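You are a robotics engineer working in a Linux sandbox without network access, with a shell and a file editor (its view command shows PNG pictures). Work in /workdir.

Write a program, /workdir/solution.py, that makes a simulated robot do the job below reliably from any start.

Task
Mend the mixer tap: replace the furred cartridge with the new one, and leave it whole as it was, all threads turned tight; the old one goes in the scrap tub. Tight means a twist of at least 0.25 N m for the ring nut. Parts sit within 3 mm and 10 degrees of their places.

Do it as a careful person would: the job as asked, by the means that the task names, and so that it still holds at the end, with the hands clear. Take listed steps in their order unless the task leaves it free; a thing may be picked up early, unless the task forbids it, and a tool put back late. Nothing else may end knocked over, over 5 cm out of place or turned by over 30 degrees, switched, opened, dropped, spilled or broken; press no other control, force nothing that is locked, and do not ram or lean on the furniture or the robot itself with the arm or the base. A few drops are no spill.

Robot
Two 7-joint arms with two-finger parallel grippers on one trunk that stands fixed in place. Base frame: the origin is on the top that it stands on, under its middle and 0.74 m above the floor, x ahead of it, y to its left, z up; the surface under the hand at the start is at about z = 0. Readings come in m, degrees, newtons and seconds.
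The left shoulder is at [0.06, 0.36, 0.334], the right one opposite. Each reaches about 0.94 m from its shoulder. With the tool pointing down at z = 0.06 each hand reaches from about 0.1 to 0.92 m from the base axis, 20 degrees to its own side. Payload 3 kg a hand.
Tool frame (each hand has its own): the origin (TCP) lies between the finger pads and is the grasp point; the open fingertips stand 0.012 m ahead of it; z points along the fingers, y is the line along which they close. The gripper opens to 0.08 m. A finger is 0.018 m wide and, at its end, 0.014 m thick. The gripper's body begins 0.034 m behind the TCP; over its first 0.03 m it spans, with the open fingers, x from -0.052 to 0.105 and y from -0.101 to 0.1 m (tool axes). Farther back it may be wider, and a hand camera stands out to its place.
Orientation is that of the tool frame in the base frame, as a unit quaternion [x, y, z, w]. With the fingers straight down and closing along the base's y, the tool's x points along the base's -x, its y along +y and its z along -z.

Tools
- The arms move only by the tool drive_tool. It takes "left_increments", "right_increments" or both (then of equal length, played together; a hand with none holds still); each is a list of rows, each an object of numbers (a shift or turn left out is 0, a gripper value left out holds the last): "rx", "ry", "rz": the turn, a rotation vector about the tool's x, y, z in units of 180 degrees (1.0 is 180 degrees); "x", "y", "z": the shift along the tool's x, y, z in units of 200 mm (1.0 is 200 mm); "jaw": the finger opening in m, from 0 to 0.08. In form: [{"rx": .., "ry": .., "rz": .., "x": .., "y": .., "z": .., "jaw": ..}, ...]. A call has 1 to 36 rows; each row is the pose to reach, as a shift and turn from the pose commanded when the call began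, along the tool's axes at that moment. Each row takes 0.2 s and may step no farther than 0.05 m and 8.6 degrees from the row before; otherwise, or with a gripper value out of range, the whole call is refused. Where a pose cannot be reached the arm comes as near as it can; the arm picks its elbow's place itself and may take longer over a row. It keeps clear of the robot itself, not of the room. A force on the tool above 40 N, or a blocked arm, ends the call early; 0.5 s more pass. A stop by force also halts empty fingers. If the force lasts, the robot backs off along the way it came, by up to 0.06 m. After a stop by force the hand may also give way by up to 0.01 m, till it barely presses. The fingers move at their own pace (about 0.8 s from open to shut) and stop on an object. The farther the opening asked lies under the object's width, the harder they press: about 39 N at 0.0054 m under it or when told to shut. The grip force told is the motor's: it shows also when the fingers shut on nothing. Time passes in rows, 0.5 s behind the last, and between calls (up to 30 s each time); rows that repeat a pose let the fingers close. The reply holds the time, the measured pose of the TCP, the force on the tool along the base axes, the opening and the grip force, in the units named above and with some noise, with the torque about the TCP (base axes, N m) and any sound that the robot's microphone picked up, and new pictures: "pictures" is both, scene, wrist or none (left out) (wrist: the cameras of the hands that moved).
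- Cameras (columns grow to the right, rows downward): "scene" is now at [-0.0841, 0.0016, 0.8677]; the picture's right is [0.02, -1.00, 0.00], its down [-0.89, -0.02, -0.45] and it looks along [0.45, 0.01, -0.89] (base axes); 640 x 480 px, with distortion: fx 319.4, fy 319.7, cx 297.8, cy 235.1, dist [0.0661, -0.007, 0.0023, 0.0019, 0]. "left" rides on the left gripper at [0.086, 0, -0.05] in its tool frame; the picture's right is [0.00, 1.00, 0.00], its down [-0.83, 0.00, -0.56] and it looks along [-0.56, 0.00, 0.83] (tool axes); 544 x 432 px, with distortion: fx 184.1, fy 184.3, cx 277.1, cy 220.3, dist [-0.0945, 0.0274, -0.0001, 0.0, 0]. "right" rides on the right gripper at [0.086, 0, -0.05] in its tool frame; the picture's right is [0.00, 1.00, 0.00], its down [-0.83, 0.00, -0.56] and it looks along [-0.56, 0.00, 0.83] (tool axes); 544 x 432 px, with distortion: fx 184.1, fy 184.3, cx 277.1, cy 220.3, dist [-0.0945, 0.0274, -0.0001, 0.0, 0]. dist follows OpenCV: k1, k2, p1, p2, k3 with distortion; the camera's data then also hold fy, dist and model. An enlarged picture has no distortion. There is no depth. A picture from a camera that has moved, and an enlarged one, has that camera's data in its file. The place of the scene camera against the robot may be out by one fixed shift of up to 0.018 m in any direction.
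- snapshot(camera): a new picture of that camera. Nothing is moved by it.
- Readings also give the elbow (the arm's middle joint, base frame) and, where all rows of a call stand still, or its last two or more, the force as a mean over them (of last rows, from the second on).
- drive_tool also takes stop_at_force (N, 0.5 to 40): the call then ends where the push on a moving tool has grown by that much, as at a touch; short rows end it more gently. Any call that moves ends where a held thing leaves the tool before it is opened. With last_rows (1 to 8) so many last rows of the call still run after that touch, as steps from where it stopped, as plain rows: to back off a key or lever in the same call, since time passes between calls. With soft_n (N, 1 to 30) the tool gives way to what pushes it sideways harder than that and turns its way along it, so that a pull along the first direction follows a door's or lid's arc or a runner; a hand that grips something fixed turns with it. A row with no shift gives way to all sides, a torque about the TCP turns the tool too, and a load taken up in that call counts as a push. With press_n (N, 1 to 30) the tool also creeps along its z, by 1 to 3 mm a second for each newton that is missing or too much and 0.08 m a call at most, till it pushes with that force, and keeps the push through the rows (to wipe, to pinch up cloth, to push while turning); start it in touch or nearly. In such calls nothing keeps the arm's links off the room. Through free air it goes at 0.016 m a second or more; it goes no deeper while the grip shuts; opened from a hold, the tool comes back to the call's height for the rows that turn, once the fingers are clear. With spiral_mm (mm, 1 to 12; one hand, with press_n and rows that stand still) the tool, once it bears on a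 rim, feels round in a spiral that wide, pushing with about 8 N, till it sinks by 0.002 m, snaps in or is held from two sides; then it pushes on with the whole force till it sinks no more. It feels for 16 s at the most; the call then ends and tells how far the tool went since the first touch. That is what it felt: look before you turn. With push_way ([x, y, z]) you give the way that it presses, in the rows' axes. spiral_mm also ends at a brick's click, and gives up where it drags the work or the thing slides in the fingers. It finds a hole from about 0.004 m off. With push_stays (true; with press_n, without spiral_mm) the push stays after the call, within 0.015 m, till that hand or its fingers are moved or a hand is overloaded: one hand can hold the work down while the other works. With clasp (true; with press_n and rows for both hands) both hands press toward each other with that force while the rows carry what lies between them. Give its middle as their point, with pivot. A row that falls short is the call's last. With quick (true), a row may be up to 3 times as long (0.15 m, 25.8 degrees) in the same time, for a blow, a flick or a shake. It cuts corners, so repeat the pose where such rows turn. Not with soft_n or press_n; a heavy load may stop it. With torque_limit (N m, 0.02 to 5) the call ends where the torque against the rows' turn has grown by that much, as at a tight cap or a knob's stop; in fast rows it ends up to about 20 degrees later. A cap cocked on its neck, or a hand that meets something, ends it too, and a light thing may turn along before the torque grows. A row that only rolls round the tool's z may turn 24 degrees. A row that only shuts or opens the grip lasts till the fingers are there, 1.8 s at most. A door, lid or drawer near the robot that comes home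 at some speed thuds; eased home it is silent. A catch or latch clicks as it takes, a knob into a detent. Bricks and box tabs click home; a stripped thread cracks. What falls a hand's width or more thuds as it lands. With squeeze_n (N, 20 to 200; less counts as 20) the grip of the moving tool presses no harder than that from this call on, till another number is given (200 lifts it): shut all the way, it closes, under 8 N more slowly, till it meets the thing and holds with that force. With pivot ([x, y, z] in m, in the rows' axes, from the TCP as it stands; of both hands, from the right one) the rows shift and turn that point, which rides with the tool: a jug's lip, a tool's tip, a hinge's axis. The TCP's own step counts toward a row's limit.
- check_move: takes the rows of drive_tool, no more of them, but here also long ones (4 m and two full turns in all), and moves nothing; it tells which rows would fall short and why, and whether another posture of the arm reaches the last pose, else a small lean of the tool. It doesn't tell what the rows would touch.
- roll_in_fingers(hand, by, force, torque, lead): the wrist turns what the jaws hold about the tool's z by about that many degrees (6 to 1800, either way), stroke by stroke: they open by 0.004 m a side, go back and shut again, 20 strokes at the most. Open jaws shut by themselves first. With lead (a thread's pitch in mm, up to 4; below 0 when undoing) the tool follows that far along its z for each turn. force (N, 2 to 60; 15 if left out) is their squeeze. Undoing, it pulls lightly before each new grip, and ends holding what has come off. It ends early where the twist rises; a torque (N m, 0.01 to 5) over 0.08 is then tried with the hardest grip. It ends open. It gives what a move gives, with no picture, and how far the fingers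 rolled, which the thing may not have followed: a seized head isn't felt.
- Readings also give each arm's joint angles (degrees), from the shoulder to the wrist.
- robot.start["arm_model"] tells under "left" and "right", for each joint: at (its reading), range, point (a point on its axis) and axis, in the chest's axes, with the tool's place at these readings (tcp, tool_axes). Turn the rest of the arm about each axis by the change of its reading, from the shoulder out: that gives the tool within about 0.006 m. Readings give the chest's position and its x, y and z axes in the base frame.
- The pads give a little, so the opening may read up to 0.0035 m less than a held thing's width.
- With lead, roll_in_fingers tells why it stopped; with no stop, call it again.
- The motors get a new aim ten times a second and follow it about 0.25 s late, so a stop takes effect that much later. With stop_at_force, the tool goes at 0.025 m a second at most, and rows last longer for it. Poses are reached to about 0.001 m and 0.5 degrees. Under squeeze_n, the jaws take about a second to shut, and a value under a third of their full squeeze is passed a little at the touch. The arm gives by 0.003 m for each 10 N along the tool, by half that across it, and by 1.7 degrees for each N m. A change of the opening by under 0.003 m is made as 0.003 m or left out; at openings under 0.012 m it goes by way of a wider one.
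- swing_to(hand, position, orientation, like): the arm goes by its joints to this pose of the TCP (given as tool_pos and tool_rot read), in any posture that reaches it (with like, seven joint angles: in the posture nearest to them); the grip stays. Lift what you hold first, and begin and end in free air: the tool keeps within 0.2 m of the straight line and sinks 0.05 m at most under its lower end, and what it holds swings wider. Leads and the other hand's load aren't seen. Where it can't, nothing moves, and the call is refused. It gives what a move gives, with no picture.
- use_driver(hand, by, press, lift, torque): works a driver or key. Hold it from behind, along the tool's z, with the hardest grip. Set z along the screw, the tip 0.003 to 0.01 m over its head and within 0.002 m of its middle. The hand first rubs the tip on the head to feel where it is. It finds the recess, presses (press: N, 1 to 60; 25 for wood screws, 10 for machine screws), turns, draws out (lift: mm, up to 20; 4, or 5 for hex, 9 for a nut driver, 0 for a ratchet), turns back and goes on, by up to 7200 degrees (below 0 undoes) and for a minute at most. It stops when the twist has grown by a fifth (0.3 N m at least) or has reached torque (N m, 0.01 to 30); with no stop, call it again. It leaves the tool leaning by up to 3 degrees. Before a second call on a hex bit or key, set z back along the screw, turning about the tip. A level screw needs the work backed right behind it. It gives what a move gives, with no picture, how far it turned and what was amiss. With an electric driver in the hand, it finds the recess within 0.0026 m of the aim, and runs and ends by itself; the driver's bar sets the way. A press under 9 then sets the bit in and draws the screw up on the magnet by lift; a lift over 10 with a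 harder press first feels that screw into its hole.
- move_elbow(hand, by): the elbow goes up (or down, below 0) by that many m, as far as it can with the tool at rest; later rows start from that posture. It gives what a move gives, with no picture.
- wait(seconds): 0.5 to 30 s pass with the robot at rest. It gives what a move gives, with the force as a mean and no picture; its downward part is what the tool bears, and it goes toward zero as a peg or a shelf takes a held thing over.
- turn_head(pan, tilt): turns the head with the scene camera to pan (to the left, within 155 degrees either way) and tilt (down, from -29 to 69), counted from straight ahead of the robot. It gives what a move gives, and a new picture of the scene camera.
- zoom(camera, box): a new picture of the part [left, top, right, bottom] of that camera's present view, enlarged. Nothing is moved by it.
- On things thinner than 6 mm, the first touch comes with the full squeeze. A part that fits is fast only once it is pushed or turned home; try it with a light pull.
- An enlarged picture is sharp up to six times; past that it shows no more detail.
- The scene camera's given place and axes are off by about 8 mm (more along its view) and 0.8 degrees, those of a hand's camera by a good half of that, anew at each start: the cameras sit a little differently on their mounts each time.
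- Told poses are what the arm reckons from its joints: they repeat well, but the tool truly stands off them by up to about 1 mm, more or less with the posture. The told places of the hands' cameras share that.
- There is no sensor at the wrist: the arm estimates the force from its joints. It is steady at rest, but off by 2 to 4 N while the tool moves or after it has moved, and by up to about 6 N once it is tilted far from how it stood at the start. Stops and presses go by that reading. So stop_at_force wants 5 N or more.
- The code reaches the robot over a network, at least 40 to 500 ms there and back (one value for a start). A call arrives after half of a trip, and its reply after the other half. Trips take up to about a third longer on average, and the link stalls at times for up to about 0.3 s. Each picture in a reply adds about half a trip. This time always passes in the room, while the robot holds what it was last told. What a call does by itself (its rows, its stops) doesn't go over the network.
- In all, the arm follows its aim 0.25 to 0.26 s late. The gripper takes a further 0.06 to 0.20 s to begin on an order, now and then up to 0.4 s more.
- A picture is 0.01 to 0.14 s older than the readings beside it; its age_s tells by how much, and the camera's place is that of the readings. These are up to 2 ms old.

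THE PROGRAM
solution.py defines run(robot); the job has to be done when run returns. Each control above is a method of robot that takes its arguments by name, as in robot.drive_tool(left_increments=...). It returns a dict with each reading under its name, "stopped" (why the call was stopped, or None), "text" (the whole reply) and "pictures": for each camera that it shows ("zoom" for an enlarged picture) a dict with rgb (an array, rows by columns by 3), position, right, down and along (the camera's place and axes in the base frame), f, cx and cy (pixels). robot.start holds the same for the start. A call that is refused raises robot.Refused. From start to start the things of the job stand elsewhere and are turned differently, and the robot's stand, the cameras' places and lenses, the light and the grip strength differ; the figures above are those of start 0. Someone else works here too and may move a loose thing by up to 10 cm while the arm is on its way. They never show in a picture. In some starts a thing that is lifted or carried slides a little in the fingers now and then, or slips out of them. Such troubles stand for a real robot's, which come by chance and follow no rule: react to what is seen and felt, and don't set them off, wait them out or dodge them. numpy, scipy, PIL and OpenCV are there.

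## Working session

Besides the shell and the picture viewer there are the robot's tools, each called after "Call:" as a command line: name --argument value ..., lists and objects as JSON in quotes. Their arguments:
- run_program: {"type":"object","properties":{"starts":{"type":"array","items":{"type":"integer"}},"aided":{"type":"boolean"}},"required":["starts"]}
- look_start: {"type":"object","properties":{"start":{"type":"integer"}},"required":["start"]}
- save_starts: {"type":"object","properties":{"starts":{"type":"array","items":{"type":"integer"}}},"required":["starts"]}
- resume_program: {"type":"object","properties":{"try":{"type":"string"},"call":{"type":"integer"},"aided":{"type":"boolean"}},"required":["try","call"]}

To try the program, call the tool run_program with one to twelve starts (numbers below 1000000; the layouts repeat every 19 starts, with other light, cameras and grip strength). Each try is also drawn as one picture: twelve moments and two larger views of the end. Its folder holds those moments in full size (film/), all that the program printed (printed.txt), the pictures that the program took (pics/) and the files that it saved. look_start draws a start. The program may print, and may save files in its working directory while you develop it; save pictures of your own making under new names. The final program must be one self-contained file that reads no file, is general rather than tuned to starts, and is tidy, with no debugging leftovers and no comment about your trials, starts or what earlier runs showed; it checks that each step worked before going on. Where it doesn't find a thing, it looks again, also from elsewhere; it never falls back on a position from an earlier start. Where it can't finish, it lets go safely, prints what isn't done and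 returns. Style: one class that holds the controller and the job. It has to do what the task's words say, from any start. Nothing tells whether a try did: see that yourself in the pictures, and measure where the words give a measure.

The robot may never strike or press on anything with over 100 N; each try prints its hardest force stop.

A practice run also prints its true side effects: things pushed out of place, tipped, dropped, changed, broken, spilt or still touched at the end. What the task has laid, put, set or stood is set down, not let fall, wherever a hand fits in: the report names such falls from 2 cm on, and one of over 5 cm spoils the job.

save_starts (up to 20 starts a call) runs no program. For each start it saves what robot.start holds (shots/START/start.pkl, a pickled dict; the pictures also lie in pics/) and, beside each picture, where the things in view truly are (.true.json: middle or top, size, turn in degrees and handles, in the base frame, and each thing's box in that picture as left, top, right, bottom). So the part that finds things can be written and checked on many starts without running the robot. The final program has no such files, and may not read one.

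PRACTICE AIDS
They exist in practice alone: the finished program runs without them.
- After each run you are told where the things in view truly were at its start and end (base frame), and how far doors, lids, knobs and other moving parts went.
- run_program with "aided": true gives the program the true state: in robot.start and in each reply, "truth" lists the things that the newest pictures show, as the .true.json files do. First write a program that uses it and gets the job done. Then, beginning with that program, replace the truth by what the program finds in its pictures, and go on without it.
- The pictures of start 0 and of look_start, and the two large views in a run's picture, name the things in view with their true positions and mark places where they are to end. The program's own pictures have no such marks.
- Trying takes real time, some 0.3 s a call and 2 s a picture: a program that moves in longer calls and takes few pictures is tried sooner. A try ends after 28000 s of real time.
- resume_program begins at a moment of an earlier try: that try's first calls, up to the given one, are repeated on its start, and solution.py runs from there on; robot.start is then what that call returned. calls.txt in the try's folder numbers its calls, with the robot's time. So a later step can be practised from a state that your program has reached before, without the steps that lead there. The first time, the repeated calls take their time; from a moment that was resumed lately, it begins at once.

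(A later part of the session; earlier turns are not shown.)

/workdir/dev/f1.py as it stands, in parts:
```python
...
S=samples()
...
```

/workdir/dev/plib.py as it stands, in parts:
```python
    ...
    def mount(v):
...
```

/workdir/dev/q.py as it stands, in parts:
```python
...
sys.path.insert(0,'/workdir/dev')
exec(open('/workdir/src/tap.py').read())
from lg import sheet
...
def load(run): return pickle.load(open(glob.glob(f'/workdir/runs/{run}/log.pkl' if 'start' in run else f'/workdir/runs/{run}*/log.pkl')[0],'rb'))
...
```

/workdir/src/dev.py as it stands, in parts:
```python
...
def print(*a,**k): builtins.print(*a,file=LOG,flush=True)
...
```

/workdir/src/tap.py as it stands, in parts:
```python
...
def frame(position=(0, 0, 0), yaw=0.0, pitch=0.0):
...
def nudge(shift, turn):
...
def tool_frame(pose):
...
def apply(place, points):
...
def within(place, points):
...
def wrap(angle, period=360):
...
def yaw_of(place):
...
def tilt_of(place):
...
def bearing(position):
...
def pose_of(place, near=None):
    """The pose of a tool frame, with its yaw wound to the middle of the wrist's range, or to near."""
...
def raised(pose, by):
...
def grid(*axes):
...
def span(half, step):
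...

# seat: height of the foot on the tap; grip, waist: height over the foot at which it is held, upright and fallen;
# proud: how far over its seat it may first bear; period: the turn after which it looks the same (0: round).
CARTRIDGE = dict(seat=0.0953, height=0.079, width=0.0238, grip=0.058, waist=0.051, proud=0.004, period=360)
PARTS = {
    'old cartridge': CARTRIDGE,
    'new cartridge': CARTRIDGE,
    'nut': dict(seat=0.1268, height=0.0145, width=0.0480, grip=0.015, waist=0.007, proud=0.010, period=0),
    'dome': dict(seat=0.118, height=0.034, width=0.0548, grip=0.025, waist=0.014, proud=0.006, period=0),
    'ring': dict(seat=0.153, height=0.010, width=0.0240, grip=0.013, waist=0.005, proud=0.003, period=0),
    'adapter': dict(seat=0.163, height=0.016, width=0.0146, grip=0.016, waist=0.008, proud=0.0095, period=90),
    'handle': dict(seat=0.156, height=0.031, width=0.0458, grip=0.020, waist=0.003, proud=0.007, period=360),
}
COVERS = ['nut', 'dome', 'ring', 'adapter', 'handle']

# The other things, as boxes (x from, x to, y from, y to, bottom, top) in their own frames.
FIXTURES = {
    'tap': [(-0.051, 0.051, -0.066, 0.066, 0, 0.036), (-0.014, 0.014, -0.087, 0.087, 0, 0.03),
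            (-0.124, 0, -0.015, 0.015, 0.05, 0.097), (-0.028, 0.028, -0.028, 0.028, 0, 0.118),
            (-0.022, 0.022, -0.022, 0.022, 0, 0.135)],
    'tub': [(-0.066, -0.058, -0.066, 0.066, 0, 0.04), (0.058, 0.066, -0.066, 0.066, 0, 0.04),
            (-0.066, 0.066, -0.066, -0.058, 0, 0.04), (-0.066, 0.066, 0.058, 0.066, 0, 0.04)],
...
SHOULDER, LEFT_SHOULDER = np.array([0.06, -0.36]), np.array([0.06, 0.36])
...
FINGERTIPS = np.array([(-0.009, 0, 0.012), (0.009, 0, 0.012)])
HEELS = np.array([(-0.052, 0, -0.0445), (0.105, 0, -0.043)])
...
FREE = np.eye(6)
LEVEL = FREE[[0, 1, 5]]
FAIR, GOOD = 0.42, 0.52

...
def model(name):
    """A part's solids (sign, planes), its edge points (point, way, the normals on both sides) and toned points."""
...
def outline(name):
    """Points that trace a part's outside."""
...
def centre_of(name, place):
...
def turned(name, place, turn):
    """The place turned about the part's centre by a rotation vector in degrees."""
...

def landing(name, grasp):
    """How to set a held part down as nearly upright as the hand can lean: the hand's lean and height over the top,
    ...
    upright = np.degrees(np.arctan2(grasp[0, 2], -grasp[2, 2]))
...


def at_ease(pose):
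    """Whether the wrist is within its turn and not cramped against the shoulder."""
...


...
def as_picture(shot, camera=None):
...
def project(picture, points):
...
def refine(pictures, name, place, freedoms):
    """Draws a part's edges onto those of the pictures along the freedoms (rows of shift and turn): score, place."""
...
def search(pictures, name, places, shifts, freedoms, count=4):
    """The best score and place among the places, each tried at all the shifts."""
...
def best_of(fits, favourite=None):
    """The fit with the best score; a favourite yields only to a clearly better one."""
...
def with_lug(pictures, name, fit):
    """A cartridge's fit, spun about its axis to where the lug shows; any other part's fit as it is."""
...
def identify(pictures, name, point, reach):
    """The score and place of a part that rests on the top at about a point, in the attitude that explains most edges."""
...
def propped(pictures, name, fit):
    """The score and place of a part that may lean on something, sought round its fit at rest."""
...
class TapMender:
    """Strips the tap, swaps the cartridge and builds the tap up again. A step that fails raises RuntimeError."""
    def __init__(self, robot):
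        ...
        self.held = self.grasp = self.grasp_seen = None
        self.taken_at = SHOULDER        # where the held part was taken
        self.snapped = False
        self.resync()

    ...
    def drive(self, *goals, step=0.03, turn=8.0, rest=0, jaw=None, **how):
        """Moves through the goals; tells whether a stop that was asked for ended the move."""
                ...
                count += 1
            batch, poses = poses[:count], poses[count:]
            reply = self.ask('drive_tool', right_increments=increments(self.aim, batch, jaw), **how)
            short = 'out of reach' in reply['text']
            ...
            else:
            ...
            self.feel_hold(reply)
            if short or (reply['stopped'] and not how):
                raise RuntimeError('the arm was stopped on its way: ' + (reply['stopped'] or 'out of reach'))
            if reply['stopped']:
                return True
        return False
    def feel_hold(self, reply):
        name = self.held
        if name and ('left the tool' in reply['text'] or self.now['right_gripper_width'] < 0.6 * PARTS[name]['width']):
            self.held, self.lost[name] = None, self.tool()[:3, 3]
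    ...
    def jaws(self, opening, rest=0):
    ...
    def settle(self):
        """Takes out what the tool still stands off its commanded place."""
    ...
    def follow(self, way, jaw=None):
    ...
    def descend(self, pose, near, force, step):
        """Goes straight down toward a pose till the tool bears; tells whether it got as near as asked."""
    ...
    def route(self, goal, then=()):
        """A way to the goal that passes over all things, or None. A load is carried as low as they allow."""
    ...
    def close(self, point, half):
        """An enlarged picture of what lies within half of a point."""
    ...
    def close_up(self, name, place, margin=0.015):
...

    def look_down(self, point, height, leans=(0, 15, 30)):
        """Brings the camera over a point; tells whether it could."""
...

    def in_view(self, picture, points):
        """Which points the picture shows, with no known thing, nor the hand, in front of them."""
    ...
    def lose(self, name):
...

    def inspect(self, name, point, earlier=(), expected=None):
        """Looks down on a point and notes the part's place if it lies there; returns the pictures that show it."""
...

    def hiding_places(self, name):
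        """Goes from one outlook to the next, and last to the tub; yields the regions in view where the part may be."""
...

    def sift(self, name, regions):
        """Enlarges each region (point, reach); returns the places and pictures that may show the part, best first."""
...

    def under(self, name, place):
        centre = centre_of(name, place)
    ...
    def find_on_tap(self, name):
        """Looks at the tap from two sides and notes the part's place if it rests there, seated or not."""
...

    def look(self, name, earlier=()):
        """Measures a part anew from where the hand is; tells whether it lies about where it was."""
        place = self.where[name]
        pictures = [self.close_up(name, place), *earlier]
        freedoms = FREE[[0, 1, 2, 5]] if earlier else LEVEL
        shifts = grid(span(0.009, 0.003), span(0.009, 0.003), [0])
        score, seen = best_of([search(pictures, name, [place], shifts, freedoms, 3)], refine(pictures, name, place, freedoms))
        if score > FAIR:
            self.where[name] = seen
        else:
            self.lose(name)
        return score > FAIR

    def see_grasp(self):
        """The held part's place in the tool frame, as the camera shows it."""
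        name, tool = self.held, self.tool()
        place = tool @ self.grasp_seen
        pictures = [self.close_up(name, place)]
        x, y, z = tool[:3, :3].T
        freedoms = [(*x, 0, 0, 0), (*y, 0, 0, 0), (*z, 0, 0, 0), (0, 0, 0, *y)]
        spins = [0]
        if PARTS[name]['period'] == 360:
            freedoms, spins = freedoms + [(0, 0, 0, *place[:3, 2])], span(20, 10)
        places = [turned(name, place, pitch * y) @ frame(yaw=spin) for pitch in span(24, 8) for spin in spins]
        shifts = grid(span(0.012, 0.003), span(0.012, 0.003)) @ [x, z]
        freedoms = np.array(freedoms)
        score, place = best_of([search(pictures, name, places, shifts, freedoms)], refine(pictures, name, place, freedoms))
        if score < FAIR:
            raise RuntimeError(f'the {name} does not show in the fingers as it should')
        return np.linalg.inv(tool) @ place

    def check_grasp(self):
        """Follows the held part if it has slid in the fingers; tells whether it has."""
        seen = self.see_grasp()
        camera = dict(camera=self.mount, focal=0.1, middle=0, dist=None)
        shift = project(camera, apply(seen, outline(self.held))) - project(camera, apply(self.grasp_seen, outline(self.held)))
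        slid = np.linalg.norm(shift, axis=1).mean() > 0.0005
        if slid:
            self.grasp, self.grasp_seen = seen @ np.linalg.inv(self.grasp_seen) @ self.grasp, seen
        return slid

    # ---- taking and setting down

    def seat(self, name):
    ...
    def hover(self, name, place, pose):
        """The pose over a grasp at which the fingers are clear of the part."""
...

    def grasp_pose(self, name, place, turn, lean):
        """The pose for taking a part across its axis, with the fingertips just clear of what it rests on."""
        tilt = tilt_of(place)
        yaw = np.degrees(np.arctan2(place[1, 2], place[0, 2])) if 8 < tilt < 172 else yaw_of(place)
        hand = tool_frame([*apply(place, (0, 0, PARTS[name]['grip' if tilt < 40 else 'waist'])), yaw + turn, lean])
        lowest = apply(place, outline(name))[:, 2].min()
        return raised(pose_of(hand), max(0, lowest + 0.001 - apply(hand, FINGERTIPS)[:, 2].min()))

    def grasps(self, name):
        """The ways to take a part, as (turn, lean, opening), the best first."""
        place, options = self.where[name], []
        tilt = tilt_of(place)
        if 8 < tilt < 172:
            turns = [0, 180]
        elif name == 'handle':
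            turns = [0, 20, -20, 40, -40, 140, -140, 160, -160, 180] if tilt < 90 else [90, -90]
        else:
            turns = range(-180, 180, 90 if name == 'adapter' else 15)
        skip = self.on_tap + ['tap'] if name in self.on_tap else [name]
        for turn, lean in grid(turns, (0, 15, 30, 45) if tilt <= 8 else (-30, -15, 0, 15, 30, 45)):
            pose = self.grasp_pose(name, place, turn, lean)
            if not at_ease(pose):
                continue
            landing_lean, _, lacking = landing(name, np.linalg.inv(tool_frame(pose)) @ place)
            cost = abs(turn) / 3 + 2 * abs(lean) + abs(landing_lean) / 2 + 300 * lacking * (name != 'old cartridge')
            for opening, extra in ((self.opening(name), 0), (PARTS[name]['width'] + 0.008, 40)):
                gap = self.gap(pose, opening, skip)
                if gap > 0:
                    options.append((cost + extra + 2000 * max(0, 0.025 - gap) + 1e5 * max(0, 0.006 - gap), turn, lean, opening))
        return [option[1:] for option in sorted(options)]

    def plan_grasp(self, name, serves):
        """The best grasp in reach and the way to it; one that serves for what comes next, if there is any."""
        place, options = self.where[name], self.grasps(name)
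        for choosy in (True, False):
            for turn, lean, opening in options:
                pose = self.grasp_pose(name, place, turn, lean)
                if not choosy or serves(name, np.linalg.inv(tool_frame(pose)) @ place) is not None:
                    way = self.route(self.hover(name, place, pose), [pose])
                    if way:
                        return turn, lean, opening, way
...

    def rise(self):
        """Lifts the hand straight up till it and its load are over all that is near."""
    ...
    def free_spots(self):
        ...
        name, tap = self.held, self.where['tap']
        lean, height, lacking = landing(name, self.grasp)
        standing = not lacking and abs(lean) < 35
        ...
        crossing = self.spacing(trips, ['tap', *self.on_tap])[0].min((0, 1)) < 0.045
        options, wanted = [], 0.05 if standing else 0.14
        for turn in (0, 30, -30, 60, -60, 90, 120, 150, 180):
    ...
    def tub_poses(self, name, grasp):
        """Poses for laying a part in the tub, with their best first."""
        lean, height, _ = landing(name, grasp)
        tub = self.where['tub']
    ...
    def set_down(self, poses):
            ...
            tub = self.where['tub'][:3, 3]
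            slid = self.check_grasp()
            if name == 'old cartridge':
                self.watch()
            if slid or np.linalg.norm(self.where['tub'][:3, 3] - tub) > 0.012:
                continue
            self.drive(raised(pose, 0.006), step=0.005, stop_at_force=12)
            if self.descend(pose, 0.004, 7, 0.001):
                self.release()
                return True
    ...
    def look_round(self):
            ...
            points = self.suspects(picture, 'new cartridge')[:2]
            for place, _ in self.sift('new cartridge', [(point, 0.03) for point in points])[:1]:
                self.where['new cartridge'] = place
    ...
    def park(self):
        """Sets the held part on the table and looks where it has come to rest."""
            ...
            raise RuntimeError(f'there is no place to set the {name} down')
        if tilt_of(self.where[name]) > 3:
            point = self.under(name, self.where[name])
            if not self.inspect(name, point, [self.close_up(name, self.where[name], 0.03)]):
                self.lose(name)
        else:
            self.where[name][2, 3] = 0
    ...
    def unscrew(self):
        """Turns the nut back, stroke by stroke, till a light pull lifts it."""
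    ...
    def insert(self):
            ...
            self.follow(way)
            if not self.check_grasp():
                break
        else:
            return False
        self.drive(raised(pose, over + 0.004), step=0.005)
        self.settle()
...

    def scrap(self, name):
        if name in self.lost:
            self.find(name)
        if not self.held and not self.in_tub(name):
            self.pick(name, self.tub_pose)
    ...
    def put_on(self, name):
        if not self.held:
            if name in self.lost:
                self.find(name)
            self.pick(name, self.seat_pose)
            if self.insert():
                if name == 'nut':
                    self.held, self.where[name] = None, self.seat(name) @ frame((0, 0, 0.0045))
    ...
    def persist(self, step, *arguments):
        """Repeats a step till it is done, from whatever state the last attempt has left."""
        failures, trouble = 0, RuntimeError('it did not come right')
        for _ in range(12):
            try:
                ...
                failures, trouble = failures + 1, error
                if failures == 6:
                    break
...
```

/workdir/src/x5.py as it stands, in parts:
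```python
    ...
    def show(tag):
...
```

```bash
cd /workdir && python - <<'EOF'
s=open('src/tap.py').read()
def rep(a,b,n=1):
    global s
    assert s.count(a)>=1,a
    assert n==0 or s.count(a)==n,(a,s.count(a))
    s=s.replace(a,b)
def cut(a,b,new):
    global s
    i=s.index(a); j=s.index(b,i); s=s[:i]+new+s[j:]

cut("# seat: height of the foot","COVERS = [",'''# seat: height of the foot on the tap; grip, waist: height over the foot at which it is held, upright and fallen;
# proud: how far over its seat it may first bear; period: the turn after which it looks the same (0: round);
# sway: the tilt from which it still rights itself.
CARTRIDGE = dict(seat=0.0953, height=0.079, width=0.0238, grip=0.058, waist=0.051, proud=0.004, period=360, sway=13)
PARTS = {
    'old cartridge': CARTRIDGE,
    'new cartridge': CARTRIDGE,
    'nut': dict(seat=0.1268, height=0.0145, width=0.048, grip=0.015, waist=0.007, proud=0.01, period=0, sway=44),
    'dome': dict(seat=0.118, height=0.034, width=0.0548, grip=0.025, waist=0.014, proud=0.006, period=0, sway=32),
    'ring': dict(seat=0.153, height=0.01, width=0.024, grip=0.013, waist=0.005, proud=0.003, period=0, sway=44),
    'adapter': dict(seat=0.163, height=0.016, width=0.0146, grip=0.016, waist=0.008, proud=0.0095, period=90, sway=25),
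    'handle': dict(seat=0.156, height=0.031, width=0.0458, grip=0.02, waist=0.003, proud=0.007, period=360, sway=16),
}
''')
cut("def landing(name, grasp):","def at_ease(pose):",'''def squeezed(name, grasp):
    """A part's place in the tool frame once the fingers have squared it, by its sides or its ends, and their opening."""
    axis, by_ends = grasp[:3, 2], abs(grasp[1, 2]) > 0.72
    square = axis * ([0, 1, 0] if by_ends else [1, 0, 1])
    held_at = apply(grasp, (0, 0, PARTS[name]['height'] / 2 if by_ends else PARTS[name]['waist']))
    turn = Rotation.align_vectors([square], [axis])[0].as_rotvec()
    return nudge(held_at * [1, 0, 1], turn) @ frame(-held_at) @ grasp, PARTS[name]['height' if by_ends else 'width']


def landing(name, grasp):
    """How to set a held part down as nearly upright as the hand can lean: the hand's lean and height over the top,
    the quarter turns that the part then still lacks, and a cost. The old cartridge is laid as it comes."""
    leans = np.arange(-33, 72, 3) + np.degrees(np.arctan2(grasp[0, 2], -grasp[2, 2])) % 3
    ups = np.c_[np.sin(np.radians(leans)), 0 * leans, -np.cos(np.radians(leans))]
    heights = -(ups @ np.r_[apply(grasp, outline(name)), FINGERTIPS].T).min(1)
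    tilts = np.degrees(np.arccos(np.clip(ups @ grasp[:3, 2], -1, 1)))
    lacking, off = np.round(tilts / 90), abs(wrap(tilts, 90))
    costs = abs(leans) / 2 + off + 1000 * (heights + ups @ centre_of(name, grasp)) + 300 * lacking * (name != 'old cartridge')
    costs += 1000 * (off > np.where(lacking, 12, PARTS[name]['sway'])) + 1e4 * (heights + (ups @ HEELS.T).min(1) < 0.002)
    best = costs.argmin()
    return leans[best], heights[best], lacking[best], costs[best]


''')
rep("""        self.taken_at = SHOULDER        # where the held part was taken
""","""        self.held_width = 0.0
        self.taken_at = SHOULDER        # where the held part was taken
        self.tried = []                 # grasp poses that have failed
        self.way_back = []              # poses that lead back from where the arm was last stopped
""")
rep("""            batch, poses = poses[:count], poses[count:]
""","""            start, batch, poses = self.at, poses[:count], poses[count:]
""")
rep("""            if short or (reply['stopped'] and not how):
""","""            if short or (reply['stopped'] and not how):
                passed = np.linalg.norm((np.array(batch) - self.at) * [1, 1, 1, 0.004, 0.004], axis=1).argmin()
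                self.way_back = [start, *batch][passed::-1][:4]
""")
rep("self.now['right_gripper_width'] < 0.6 * PARTS[name]['width']","self.now['right_gripper_width'] < 0.6 * self.held_width")
cut("    def look_down(self","    def in_view(",'''    def look_from(self, poses):
        """Brings the empty hand to the first of the poses that is free; tells whether there was one."""
        for pose in poses:
            way = at_ease(pose) and self.gap(pose, 0.08) > 0.025 and self.route(pose)
            if way:
                self.follow(way, 0.08)
                return True
        return False

    def look_down(self, point, height, leans=(0, 15, 30)):
        """Brings the camera over a point; tells whether it could."""
        yaws = sorted(bearing(point) + np.arange(-60, 181, 30), key=lambda yaw: abs(yaw - self.at[3]))
        offsets = ((rise, yaw, lean, apply(tool_frame([0, 0, 0, yaw, lean]), self.mount[:3, 3]))
                   for rise, lean, yaw in grid((0, 0.05, 0.1), leans, yaws))
        return self.look_from(np.r_[np.r_[point[:2], height + rise] - offset, yaw, lean] for rise, yaw, lean, offset in offsets)

    def look_aslant(self, point):
        """Moves the camera from over a point to where it sees that from one side; tells whether it could."""
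        shifts = apply(frame(yaw=self.at[3]), [(-0.09, 0, 0), (0, 0.09, 0), (0, -0.09, 0), (-0.05, 0.05, 0), (-0.05, -0.05, 0)])
        return self.look_from(pose for pose in self.at + np.pad(shifts, ((0, 0), (0, 2)))
                              if self.in_view(as_picture(self.lens, tool_frame(pose) @ self.mount), point[None])[0])

''')
cut("    def inspect(self","    def hiding_places(",'''    def inspect(self, name, point, expected=None):
        """Looks closely at a point and notes the part's place if it lies there; returns the pictures that show it."""
        if not self.look_down(point, point[2] + PARTS[name]['height'] + 0.13):
            return []
        middle, half = point + [0, 0, 0.012], 0.1 if name == 'handle' else PARTS[name]['height'] / 2 + 0.04
        pictures = [self.close(middle, half)]
        fit = None if expected is None else with_lug(pictures, name, refine(pictures, name, expected, LEVEL))
        if fit is None or fit[0] < SURE:
            anew = identify(pictures, name, point, 0.018)
            if anew[0] > FAINT and self.look_aslant(middle):
                pictures.append(self.close(middle, half))
                anew = identify(pictures, name, point, 0.018)
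            if anew[0] > FAINT:
                anew = propped(pictures, name, anew) if anew[0] < SURE else best_of([refine(pictures, name, anew[1], FREE)], anew)
            fit = anew if anew[0] > GOOD or fit is None else fit
        if fit[0] < (GOOD if expected is None else FAIR):
            return []
        self.where[name] = fit[1]
        self.lost.pop(name, None)
        return pictures

    def find(self, name):
        """Finds a loose part, first where it was and then from one outlook after the other."""
        if name in self.where:
            place = self.where.pop(name)
            self.lost[name] = centre_of(name, place)
            pictures = self.inspect(name, self.under(name, place), place)
            if pictures:
                return pictures
        last = self.lost[name]
        if last[2] > 0.1 and np.linalg.norm(within(self.where['tap'], last)[:2]) < 0.05 and self.find_on_tap(name):
            return []
        for regions in self.hiding_places(name):
            for place in self.sift(name, regions, FAINT):
                pictures = self.inspect(name, self.under(name, place))
                if pictures:
                    return pictures
        raise RuntimeError(f'the {name} is nowhere to be seen')

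''')
cut("    def sift(self","    def under(",'''    def sift(self, name, regions, least):
        """Enlarges each region (point, reach); returns the places at which the part may lie, best first."""
        fits = []
        for point, reach in regions:
            picture = self.close(point + [0, 0, 0.01], reach + PARTS[name]['height'] / 2 + 0.02)
            fits.append(identify([picture], name, point, reach))
            if fits[-1][0] > SURE:
                break
        return [place for score, place in sorted(fits, key=lambda fit: -fit[0]) if score > least]

''')
rep("FAIR, GOOD = 0.42, 0.52","FAINT, FAIR, GOOD, SURE = 0.33, 0.42, 0.52, 0.65")
cut("    def look(self, name","    # ---- taking and setting down",'''    def look(self, name, earlier=()):
        """Measures a part anew from where the hand is; tells whether it lies about where it was."""
        place = self.where[name]
        pictures = [self.close_up(name, place)]
        shifts = grid(span(0.009, 0.003), span(0.009, 0.003), [0])
        score, seen = best_of([search(pictures, name, [place], shifts, LEVEL, 3)], refine(pictures, name, place, LEVEL))
        if earlier and score > FAINT:
            joint = refine([*pictures, *earlier], name, seen, FREE[[0, 1, 2, 5]])
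            score, seen = joint if joint[0] > min(score, GOOD) else (score, seen)
        if score > FAIR:
            self.where[name] = seen
        else:
            self.lose(name)
        return score > FAIR

    def see_grasp(self, reach):
        """The score and place in the tool frame of the held part, sought within reach of where it was last seen."""
        name, tool = self.held, self.tool()
        place = tool @ self.grasp_seen
        pictures = [self.close_up(name, place)]
        x, y, z = tool[:3, :3].T
        freedoms = [(*x, 0, 0, 0), (*y, 0, 0, 0), (*z, 0, 0, 0), (0, 0, 0, *y)]
        spins = [0]
        if PARTS[name]['period'] == 360:
            freedoms, spins = freedoms + [(0, 0, 0, *place[:3, 2])], span(1600 * reach, 10)
        places = [turned(name, place, pitch * y) @ frame(yaw=spin) for pitch in span(2000 * reach, 8) for spin in spins]
        shifts = grid(span(reach, 0.003), span(reach, 0.003)) @ [x, z]
        freedoms = np.array(freedoms)
        score, place = best_of([search(pictures, name, places, shifts, freedoms)], refine(pictures, name, place, freedoms))
        return score, np.linalg.inv(tool) @ place

    def check_grasp(self):
        """Follows the held part if it has slid in the fingers; returns by how far, or None if it does not show."""
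        score, seen = self.see_grasp(0.012)
        if score < FAIR:
            return None
        camera = dict(camera=self.mount, focal=0.1, middle=0, dist=None)
        before, after = (project(camera, apply(grasp, outline(self.held))) for grasp in (self.grasp_seen, seen))
        slid = np.linalg.norm(after - before, axis=1).mean()
        if slid < 0.0005:
            return 0
        self.grasp, self.grasp_seen = seen @ np.linalg.inv(self.grasp_seen) @ self.grasp, seen
        return slid

''')
cut("    def grasp_pose(self","    def rise(self):",'''    def grasp_pose(self, name, place, turn, lean):
        """The pose for taking a part, turned from across its axis, with the fingertips just clear of what it rests on."""
        tilt = tilt_of(place)
        yaw = np.degrees(np.arctan2(place[1, 2], place[0, 2])) if 8 < tilt < 172 else yaw_of(place)
        by_ends = abs(np.sin(np.radians(tilt)) * np.sin(np.radians(turn))) > 0.72
        level = PARTS[name]['height'] / 2 if by_ends else PARTS[name]['grip' if tilt < 40 else 'waist']
        hand = tool_frame([*apply(place, (0, 0, level)), yaw + turn, lean])
        lowest = apply(place, outline(name))[:, 2].min()
        return raised(pose_of(hand), max(0, lowest + 0.001 - apply(hand, FINGERTIPS)[:, 2].min()))

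    def grasps(self, name, ignored=()):
        """The ways to take a part, as (cost, turn, lean, opening), the best first."""
        place, options = self.where[name], []
        tilt = tilt_of(place)
        turns = range(-180, 180, 90 if name == 'adapter' and not 8 < tilt < 172 else 15)
        if name == 'handle' and tilt > 172:
            turns = [90, -90]
        skip = [*ignored, *(self.on_tap + ['tap'] if name in self.on_tap else [name])]
        for turn, lean in grid(turns, (0, 15, 30, 45) if tilt <= 8 else (-30, -15, 0, 15, 30, 45)):
            pose = self.grasp_pose(name, place, turn, lean)
            if not at_ease(pose):
                continue
            grasp = np.linalg.inv(tool_frame(pose)) @ place
            x, y, z = apply(grasp, model(name)[1][:, 0]).T
            breadth = 2 * abs(y[(abs(x) < 0.011) & (z < 0.0125)]).max(initial=0)
            askew = abs(wrap(np.degrees(np.arccos(np.clip(grasp[1, 2], -1, 1))), 90))
            failed = sum(np.linalg.norm((pose - other) * [1, 1, 1, 0.001, 0.001]) < 0.012 for other in self.tried)
            cost = abs(turn) / 3 * (tilt <= 8) + 2 * abs(lean) + askew ** 2 / 2 + 500 * failed
            cost += landing(name, squeezed(name, grasp)[0])[3]
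            for opening, extra in ((min(breadth + 0.024, 0.08), 0), (breadth + 0.008, 40)) if breadth < 0.072 else ():
                gap = self.gap(pose, opening, skip)
                if gap > 0:
                    options.append((cost + extra + 2000 * max(0, 0.025 - gap) + 1e5 * max(0, 0.006 - gap), turn, lean, opening))
        return sorted(options)

    def in_the_way(self, name, options):
        """The loose part, if any, that can be moved and bars a much better grasp of a part than the options."""
        def least(choices):
            return choices[0][0] if choices else np.inf

        for other in PARTS if least(options) > 400 else ():
            loose = other != name and other in self.where and other not in self.on_tap
            if loose and least(self.grasps(name, [other])) + 350 < least(options) and least(self.grasps(other)) < 400:
                return other
        return None

    def plan_grasp(self, name, options, serves):
        """The best of the options that is in reach and the way to it; one that serves for what comes next, if any."""
        place = self.where[name]
        for choosy in (True, False):
            for cost, turn, lean, opening in options:
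                pose = self.grasp_pose(name, place, turn, lean)
                grasp = np.linalg.inv(tool_frame(pose)) @ place
                if not choosy or cost < options[0][0] + 300 and serves(name, grasp) is not None:
                    way = self.route(self.hover(name, place, pose), [pose])
                    if way:
                        self.tried.append(pose)
                        return turn, lean, opening, way
        raise RuntimeError(f'the fingers cannot get at the {name}')

    def pick(self, name, serves=lambda name, grasp: True):
        """Takes a part and lifts it clear, off the tap as well."""
        pictures = [] if name in self.on_tap else self.find(name)
        options = self.grasps(name)
        other = self.in_the_way(name, options)
        if other:
            self.pick(other)
            self.park()
            pictures, options = self.find(name), self.grasps(name)
        turn, lean, opening, way = self.plan_grasp(name, options, serves)
        self.follow(way, opening)
        if not self.look(name, pictures):
            raise RuntimeError(f'the {name} is no longer where it was')
        place = self.where[name]
        if name in self.on_tap and np.linalg.norm(within(self.seat(name), place[:3, 3])) < 0.002:
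            place = self.seat(name)
        pose = self.grasp_pose(name, place, turn, lean)
        self.drive(np.r_[pose[:2], self.at[2], pose[3:]])
        self.settle()
        if self.drive(pose, step=0.005, stop_at_force=10) and not self.descend(raised(pose, 0.003), -0.002, 10, 0.002):
            raise RuntimeError(f'the fingers met something over the {name}')
        self.settle()
        self.held_width = self.jaws(0, 1)
        grasp, width = squeezed(name, np.linalg.inv(self.tool()) @ place)
        if abs(self.held_width - width) > 0.003:
            raise RuntimeError(f'the fingers did not close on the {name}')
        if name == 'nut' and name in self.on_tap:
            self.unscrew()
        self.held, self.grasp, self.grasp_seen, self.taken_at, self.tried = name, grasp, grasp, pose[:2], []
        del self.where[name]
        if name in self.on_tap:
            self.on_tap.remove(name)
        score, seen = self.see_grasp(0)
        if score > GOOD:
            self.grasp_seen = seen
        self.drive(raised(self.at, 0.012), step=0.003)
        self.rise()

''')
rep("lean, height, lacking = landing(name, self.grasp)","lean, height, lacking, _ = landing(name, self.grasp)")
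rep("lean, height, _ = landing(name, grasp)","lean, height, _, _ = landing(name, grasp)")
rep("options, wanted = [], 0.05 if standing else 0.14","options, wanted = [], 0.05 if standing and PARTS[name] is not CARTRIDGE else 0.14")
rep("""            if slid or np.linalg.norm(self.where['tub'][:3, 3] - tub) > 0.012:
                continue
            self.drive(raised(pose, 0.006), step=0.005, stop_at_force=12)
            if self.descend(pose, 0.004, 7, 0.001):
""","""            if (slid or 0) > 0.002 or np.linalg.norm(self.where['tub'][:3, 3] - tub) > 0.012:
                continue
            self.drive(raised(pose, 0.006), step=0.005, stop_at_force=12)
            if self.descend(pose, 0.025 if slid is None else 0.004 + slid, 7, 0.001):
""")
rep("""            for place, _ in self.sift('new cartridge', [(point, 0.03) for point in points])[:1]:""","""            for place in self.sift('new cartridge', [(point, 0.03) for point in points], FAIR)[:1]:""")
rep("""        if tilt_of(self.where[name]) > 3:
            point = self.under(name, self.where[name])
            if not self.inspect(name, point, [self.close_up(name, self.where[name], 0.03)]):
                self.lose(name)
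""","""        if tilt_of(self.where[name]) > 3:
            self.find(name)
""")
rep("""            if not self.check_grasp():
                break
        else:
            return False
""","""            slid = self.check_grasp()
            if not slid:
                break
        if slid != 0:
            return False
""")
rep("""        if not self.held:
            self.jaws(min(0.08, self.now['right_gripper_width'] + 0.014), 1)
        self.rise()
""","""        if not self.held:
            self.jaws(min(0.08, self.now['right_gripper_width'] + 0.014), 1)
        way, self.way_back = self.way_back, []
        self.drive(*way)
        self.rise()
""")
rep("""    def scrap(self, name):
        if name in self.lost:""","""    def scrap(self, name):
        if self.held not in (None, name):
            self.park()
        if name in self.lost:""")
rep("""        failures, trouble = 0, RuntimeError('it did not come right')
        for _ in range(12):""","""        failures, trouble = 0, RuntimeError('it did not come right')
        for _ in range(16):""")
rep("if failures == 6:","if failures == 8:")
open('src/tap.py','w').write(s)
EOF
python - <<'EOF'
import scipy; print(scipy.__version__)
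EOF
cd /workdir && cat > dev/g1.py <<'EOF'
import sys,time; sys.path.insert(0,'/workdir/dev')
from f1 import *
F=pickle.load(open('/tmp/fits.pkl','rb'))
def mender(i):
    s=S[i]; l=s['close'][0]; name=s['name']
    m=TapMender.__new__(TapMender); m.held=None; m.on_tap=[n for n in l['on_tap'] if n!='nut' or name!='old cartridge']; m.tried=[]
    m.where={k:v for k,v in l['where'].items() if k in FIXTURES or k in m.on_tap or (k=='new cartridge')}; m.where[name]=F[i]
    return m,name
if __name__=='__main__':
  for i in F:
    m,name=mender(i); t=time.time(); G=m.grasps(name); t=time.time()-t; P=F[i]; o=m.in_the_way(name,G)
    if o: G=m.grasps(name,[o])
    def d(g):
        pose=m.grasp_pose(name,P,*g[1:3]); gr=squeezed(name,np.linalg.inv(tool_frame(pose))@P)[0]; L=landing(name,gr)
        return 'cost %.0f turn %d lean %d op %.0f yaw %.0f gap %.0f land %.0f tilt %.0f'%(g[0],g[1],g[2],g[3]*1000,pose[3]-bearing(pose),m.gap(pose,g[3],[name,o])*1000,L[0],tilt_of(tool_frame([0,0,0,0,L[0]])@gr))
    print(i,name,'tilt %d'%tilt_of(P),centre_of(name,P).round(2),len(G),d(G[0]) if G else 'NONE','MOVE '+o if o else '','%.1fs'%t)
EOF
python dev/g1.py | sort -k2,2 -s
```

```text
1.16.1
1 adapter tilt 89 [0.28 0.09 0.01] 50 cost 105 turn -180 lean -15 op 39 yaw 10 gap 18 land 51 tilt 24 MOVE new cartridge 0.3s
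6 adapter tilt 90 [ 0.39 -0.16  0.01] 28 cost 456 turn -165 lean 0 op 42 yaw -62 gap 7 land -0 tilt 90  0.3s
9 adapter tilt 0 [0.45 0.21 0.01] 2 cost 150 turn 90 lean 30 op 39 yaw 101 gap 7 land 30 tilt 0  0.0s
16 adapter tilt 89 [0.45 0.02 0.01] 4 cost 772 turn 165 lean 15 op 42 yaw -42 gap 3 land 15 tilt 90  0.3s
21 adapter tilt 90 [ 0.03 -0.04  0.01] 162 cost 307 turn -180 lean 0 op 39 yaw 29 gap 130 land -0 tilt 90  0.2s
28 adapter tilt 179 [ 0.28 -0.18  0.01] 10 cost 421 turn -180 lean -30 op 39 yaw 144 gap 19 land 51 tilt 99  0.0s
40 adapter tilt 90 [ 0.14 -0.04  0.01] 178 cost 91 turn -180 lean -15 op 39 yaw 110 gap 72 land 51 tilt 24  0.2s
47 adapter tilt 89 [-0.04  0.12  0.01] 228 cost 91 turn -180 lean -15 op 39 yaw 74 gap 137 land 51 tilt 24  0.3s
53 adapter tilt 86 [0.46 0.16 0.01] 6 cost 644 turn -15 lean 15 op 43 yaw -77 gap 5 land 19 tilt 90  0.3s
3 dome tilt 0 [ 0.46 -0.22  0.02] 126 cost 28 turn 15 lean 0 op 80 yaw -5 gap 22 land -0 tilt 0  0.2s
11 dome tilt 0 [0.22 0.05 0.02] 20 cost 49 turn 60 lean 0 op 80 yaw -9 gap 19 land -0 tilt 0  0.2s
18 dome tilt 0 [ 0.41 -0.04  0.02] 100 cost 33 turn -30 lean 0 op 80 yaw -73 gap 22 land -0 tilt 0 MOVE new cartridge 0.2s
23 dome tilt 0 [ 0.24 -0.09  0.02] 104 cost 17 turn 0 lean 0 op 80 yaw -57 gap 35 land -0 tilt 0  0.1s
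35 dome tilt 90 [ 0.25 -0.05  0.03] 72 cost 355 turn 90 lean 0 op 58 yaw -20 gap 11 land 0 tilt 90  0.2s
42 dome tilt 0 [0.43 0.   0.02] 20 cost 115 turn 0 lean 30 op 80 yaw -44 gap 14 land 30 tilt 0  0.2s
49 dome tilt 89 [ 0.5  -0.    0.03] 60 cost 512 turn -165 lean 15 op 80 yaw 127 gap 8 land 15 tilt 90  0.2s
55 dome tilt 180 [ 0.48 -0.01  0.02] 10 cost 587 turn 15 lean -15 op 80 yaw -25 gap 5 land 63 tilt 102  0.3s
5 handle tilt 178 [ 0.6  -0.41  0.02] 22 cost 417 turn 90 lean -30 op 71 yaw -50 gap 86 land 57 tilt 93  0.1s
8 handle tilt 89 [ 0.31 -0.12  0.03] 16 cost 518 turn -90 lean 0 op 39 yaw -20 gap 5 land 0 tilt 90  0.2s
15 handle tilt 0 [ 0.35 -0.13  0.02] 66 cost 38 turn 0 lean 0 op 70 yaw 59 gap 14 land -0 tilt 0 MOVE new cartridge 0.1s
20 handle tilt 89 [ 0.15 -0.22  0.02] 8 cost 413 turn -90 lean 45 op 55 yaw 20 gap 64 land 0 tilt 90  0.0s
27 handle tilt 0 [ 0.35 -0.07  0.02] 82 cost 29 turn 0 lean 0 op 70 yaw -42 gap 18 land -0 tilt 0  0.2s
33 handle tilt 0 [ 0.44 -0.11  0.02] 39 cost 38 turn 0 lean 0 op 70 yaw -8 gap 14 land -0 tilt 0  0.2s
39 handle tilt 0 [ 0.4  -0.05  0.02] 48 cost 51 turn 30 lean 0 op 70 yaw 5 gap 12 land -0 tilt 0 MOVE new cartridge 0.2s
46 handle tilt 21 [0.26 0.05 0.02] 116 cost 26 turn -180 lean 0 op 70 yaw 63 gap 25 land 21 tilt 0  0.2s
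52 handle tilt 0 [0.28 0.03 0.02] 2 cost 411 turn 165 lean 45 op 70 yaw 166 gap 4 land 45 tilt 0  0.2s
4 new cartridge tilt 0 [ 0.42 -0.04  0.04] 126 cost 40 turn 0 lean 0 op 49 yaw -39 gap 50 land -0 tilt 0  0.1s
14 new cartridge tilt 0 [ 0.35 -0.01  0.04] 130 cost 40 turn 0 lean 0 op 49 yaw -65 gap 27 land -0 tilt 0  0.2s
26 new cartridge tilt 0 [0.42 0.05 0.04] 122 cost 52 turn 0 lean 0 op 49 yaw 39 gap 19 land -0 tilt 0  0.1s
32 new cartridge tilt 83 [0.48 0.02 0.02] 14 cost 531 turn -165 lean 30 op 72 yaw 98 gap 9 land 23 tilt 90  0.1s
38 new cartridge tilt 0 [ 0.26 -0.1   0.04] 122 cost 70 turn 0 lean 0 op 49 yaw -60 gap 10 land -0 tilt 0  0.1s
45 new cartridge tilt 0 [0.35 0.03 0.04] 60 cost 70 turn 90 lean 0 op 49 yaw 18 gap 26 land -0 tilt 0  0.1s
58 new cartridge tilt 90 [ 0.3  -0.19  0.02] 15 cost 770 turn 165 lean 15 op 66 yaw 17 gap 3 land 15 tilt 90  0.1s
12 nut tilt 0 [ 0.41 -0.23  0.01] 106 cost 23 turn 0 lean 0 op 73 yaw -20 gap 17 land -0 tilt 0  0.2s
24 nut tilt 89 [0.38 0.02 0.02] 74 cost 97 turn -180 lean 0 op 73 yaw 20 gap 18 land 54 tilt 36  0.3s
30 nut tilt 180 [ 0.41 -0.1   0.01] 206 cost 415 turn 135 lean -30 op 72 yaw 98 gap 40 land 57 tilt 93  0.3s
36 nut tilt 15 [ 0.35 -0.15  0.01] 25 cost 141 turn -75 lean 0 op 79 yaw 90 gap 14 land -4 tilt 0  0.2s
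43 nut tilt 180 [0.23 0.04 0.01] 102 cost 415 turn 45 lean -30 op 72 yaw -22 gap 45 land 57 tilt 93  0.3s
50 nut tilt 0 [0.34 0.06 0.01] 102 cost 41 turn 30 lean 0 op 73 yaw -26 gap 13 land -0 tilt 0  0.2s
56 nut tilt 0 [ 0.32 -0.02  0.01] 8 cost 67 turn 75 lean 0 op 72 yaw 22 gap 7 land -0 tilt 0  0.1s
13 old cartridge tilt 0 [ 0.37 -0.28  0.04] 112 cost 40 turn 0 lean 0 op 49 yaw -12 gap 52 land -0 tilt 0  0.1s
25 old cartridge tilt 89 [0.2  0.   0.02] 102 cost 17 turn -180 lean 0 op 59 yaw -27 gap 44 land -0 tilt 90  0.1s
31 old cartridge tilt 89 [0.41 0.25 0.02] 46 cost 34 turn -180 lean 0 op 59 yaw 170 gap 17 land -0 tilt 90  0.1s
37 old cartridge tilt 0 [0.37 0.01 0.04] 116 cost 66 turn 45 lean 0 op 49 yaw -3 gap 19 land -0 tilt 0  0.1s
44 old cartridge tilt 70 [ 0.4  -0.    0.03] 78 cost 27 turn -180 lean 0 op 59 yaw 47 gap 26 land -20 tilt 90 MOVE new cartridge 0.1s
51 old cartridge tilt 0 [0.38 0.02 0.04] 148 cost 40 turn 0 lean 0 op 49 yaw -50 gap 40 land -0 tilt 0  0.1s
57 old cartridge tilt 90 [ 0.39 -0.14  0.02] 6 cost 743 turn -165 lean -15 op 66 yaw 77 gap 1 land -15 tilt 90  0.1s
2 ring tilt 0 [0.23 0.05 0.  ] 30 cost 179 turn -180 lean 45 op 48 yaw 112 gap 24 land 45 tilt 0  0.2s
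7 ring tilt 89 [0.43 0.04 0.01] 2 cost 225 turn -165 lean 0 op 50 yaw 92 gap 8 land 51 tilt 39  0.3s
10 ring tilt 90 [ 0.34 -0.05  0.01] 21 cost 115 turn -180 lean 0 op 48 yaw -25 gap 7 land 51 tilt 39  0.3s
17 ring tilt 0 [ 0.41 -0.04  0.  ] 94 cost 38 turn -15 lean 0 op 48 yaw -58 gap 11 land -0 tilt 0 MOVE new cartridge 0.2s
22 ring tilt 0 [0.22 0.   0.  ] 106 cost 15 turn 30 lean 0 op 48 yaw -36 gap 29 land -0 tilt 0  0.2s
29 ring tilt 180 [ 0.39 -0.06  0.01] 168 cost 407 turn 60 lean -30 op 48 yaw 18 gap 41 land 51 tilt 99  0.3s
34 ring tilt 0 [0.35 0.03 0.  ] 12 cost 61 turn 60 lean 0 op 48 yaw 6 gap 7 land -0 tilt 0  0.2s
41 ring tilt 180 [ 0.24 -0.02  0.01] 166 cost 407 turn -15 lean -30 op 48 yaw -76 gap 36 land 51 tilt 99  0.2s
48 ring tilt 0 [ 0.53 -0.05  0.  ] 24 cost 164 turn 165 lean 30 op 48 yaw 132 gap 11 land 30 tilt 0  0.2s
54 ring tilt 90 [ 0.26 -0.09  0.01] 120 cost 115 turn -180 lean 0 op 48 yaw -11 gap 7 land 51 tilt 39  0.2s
```

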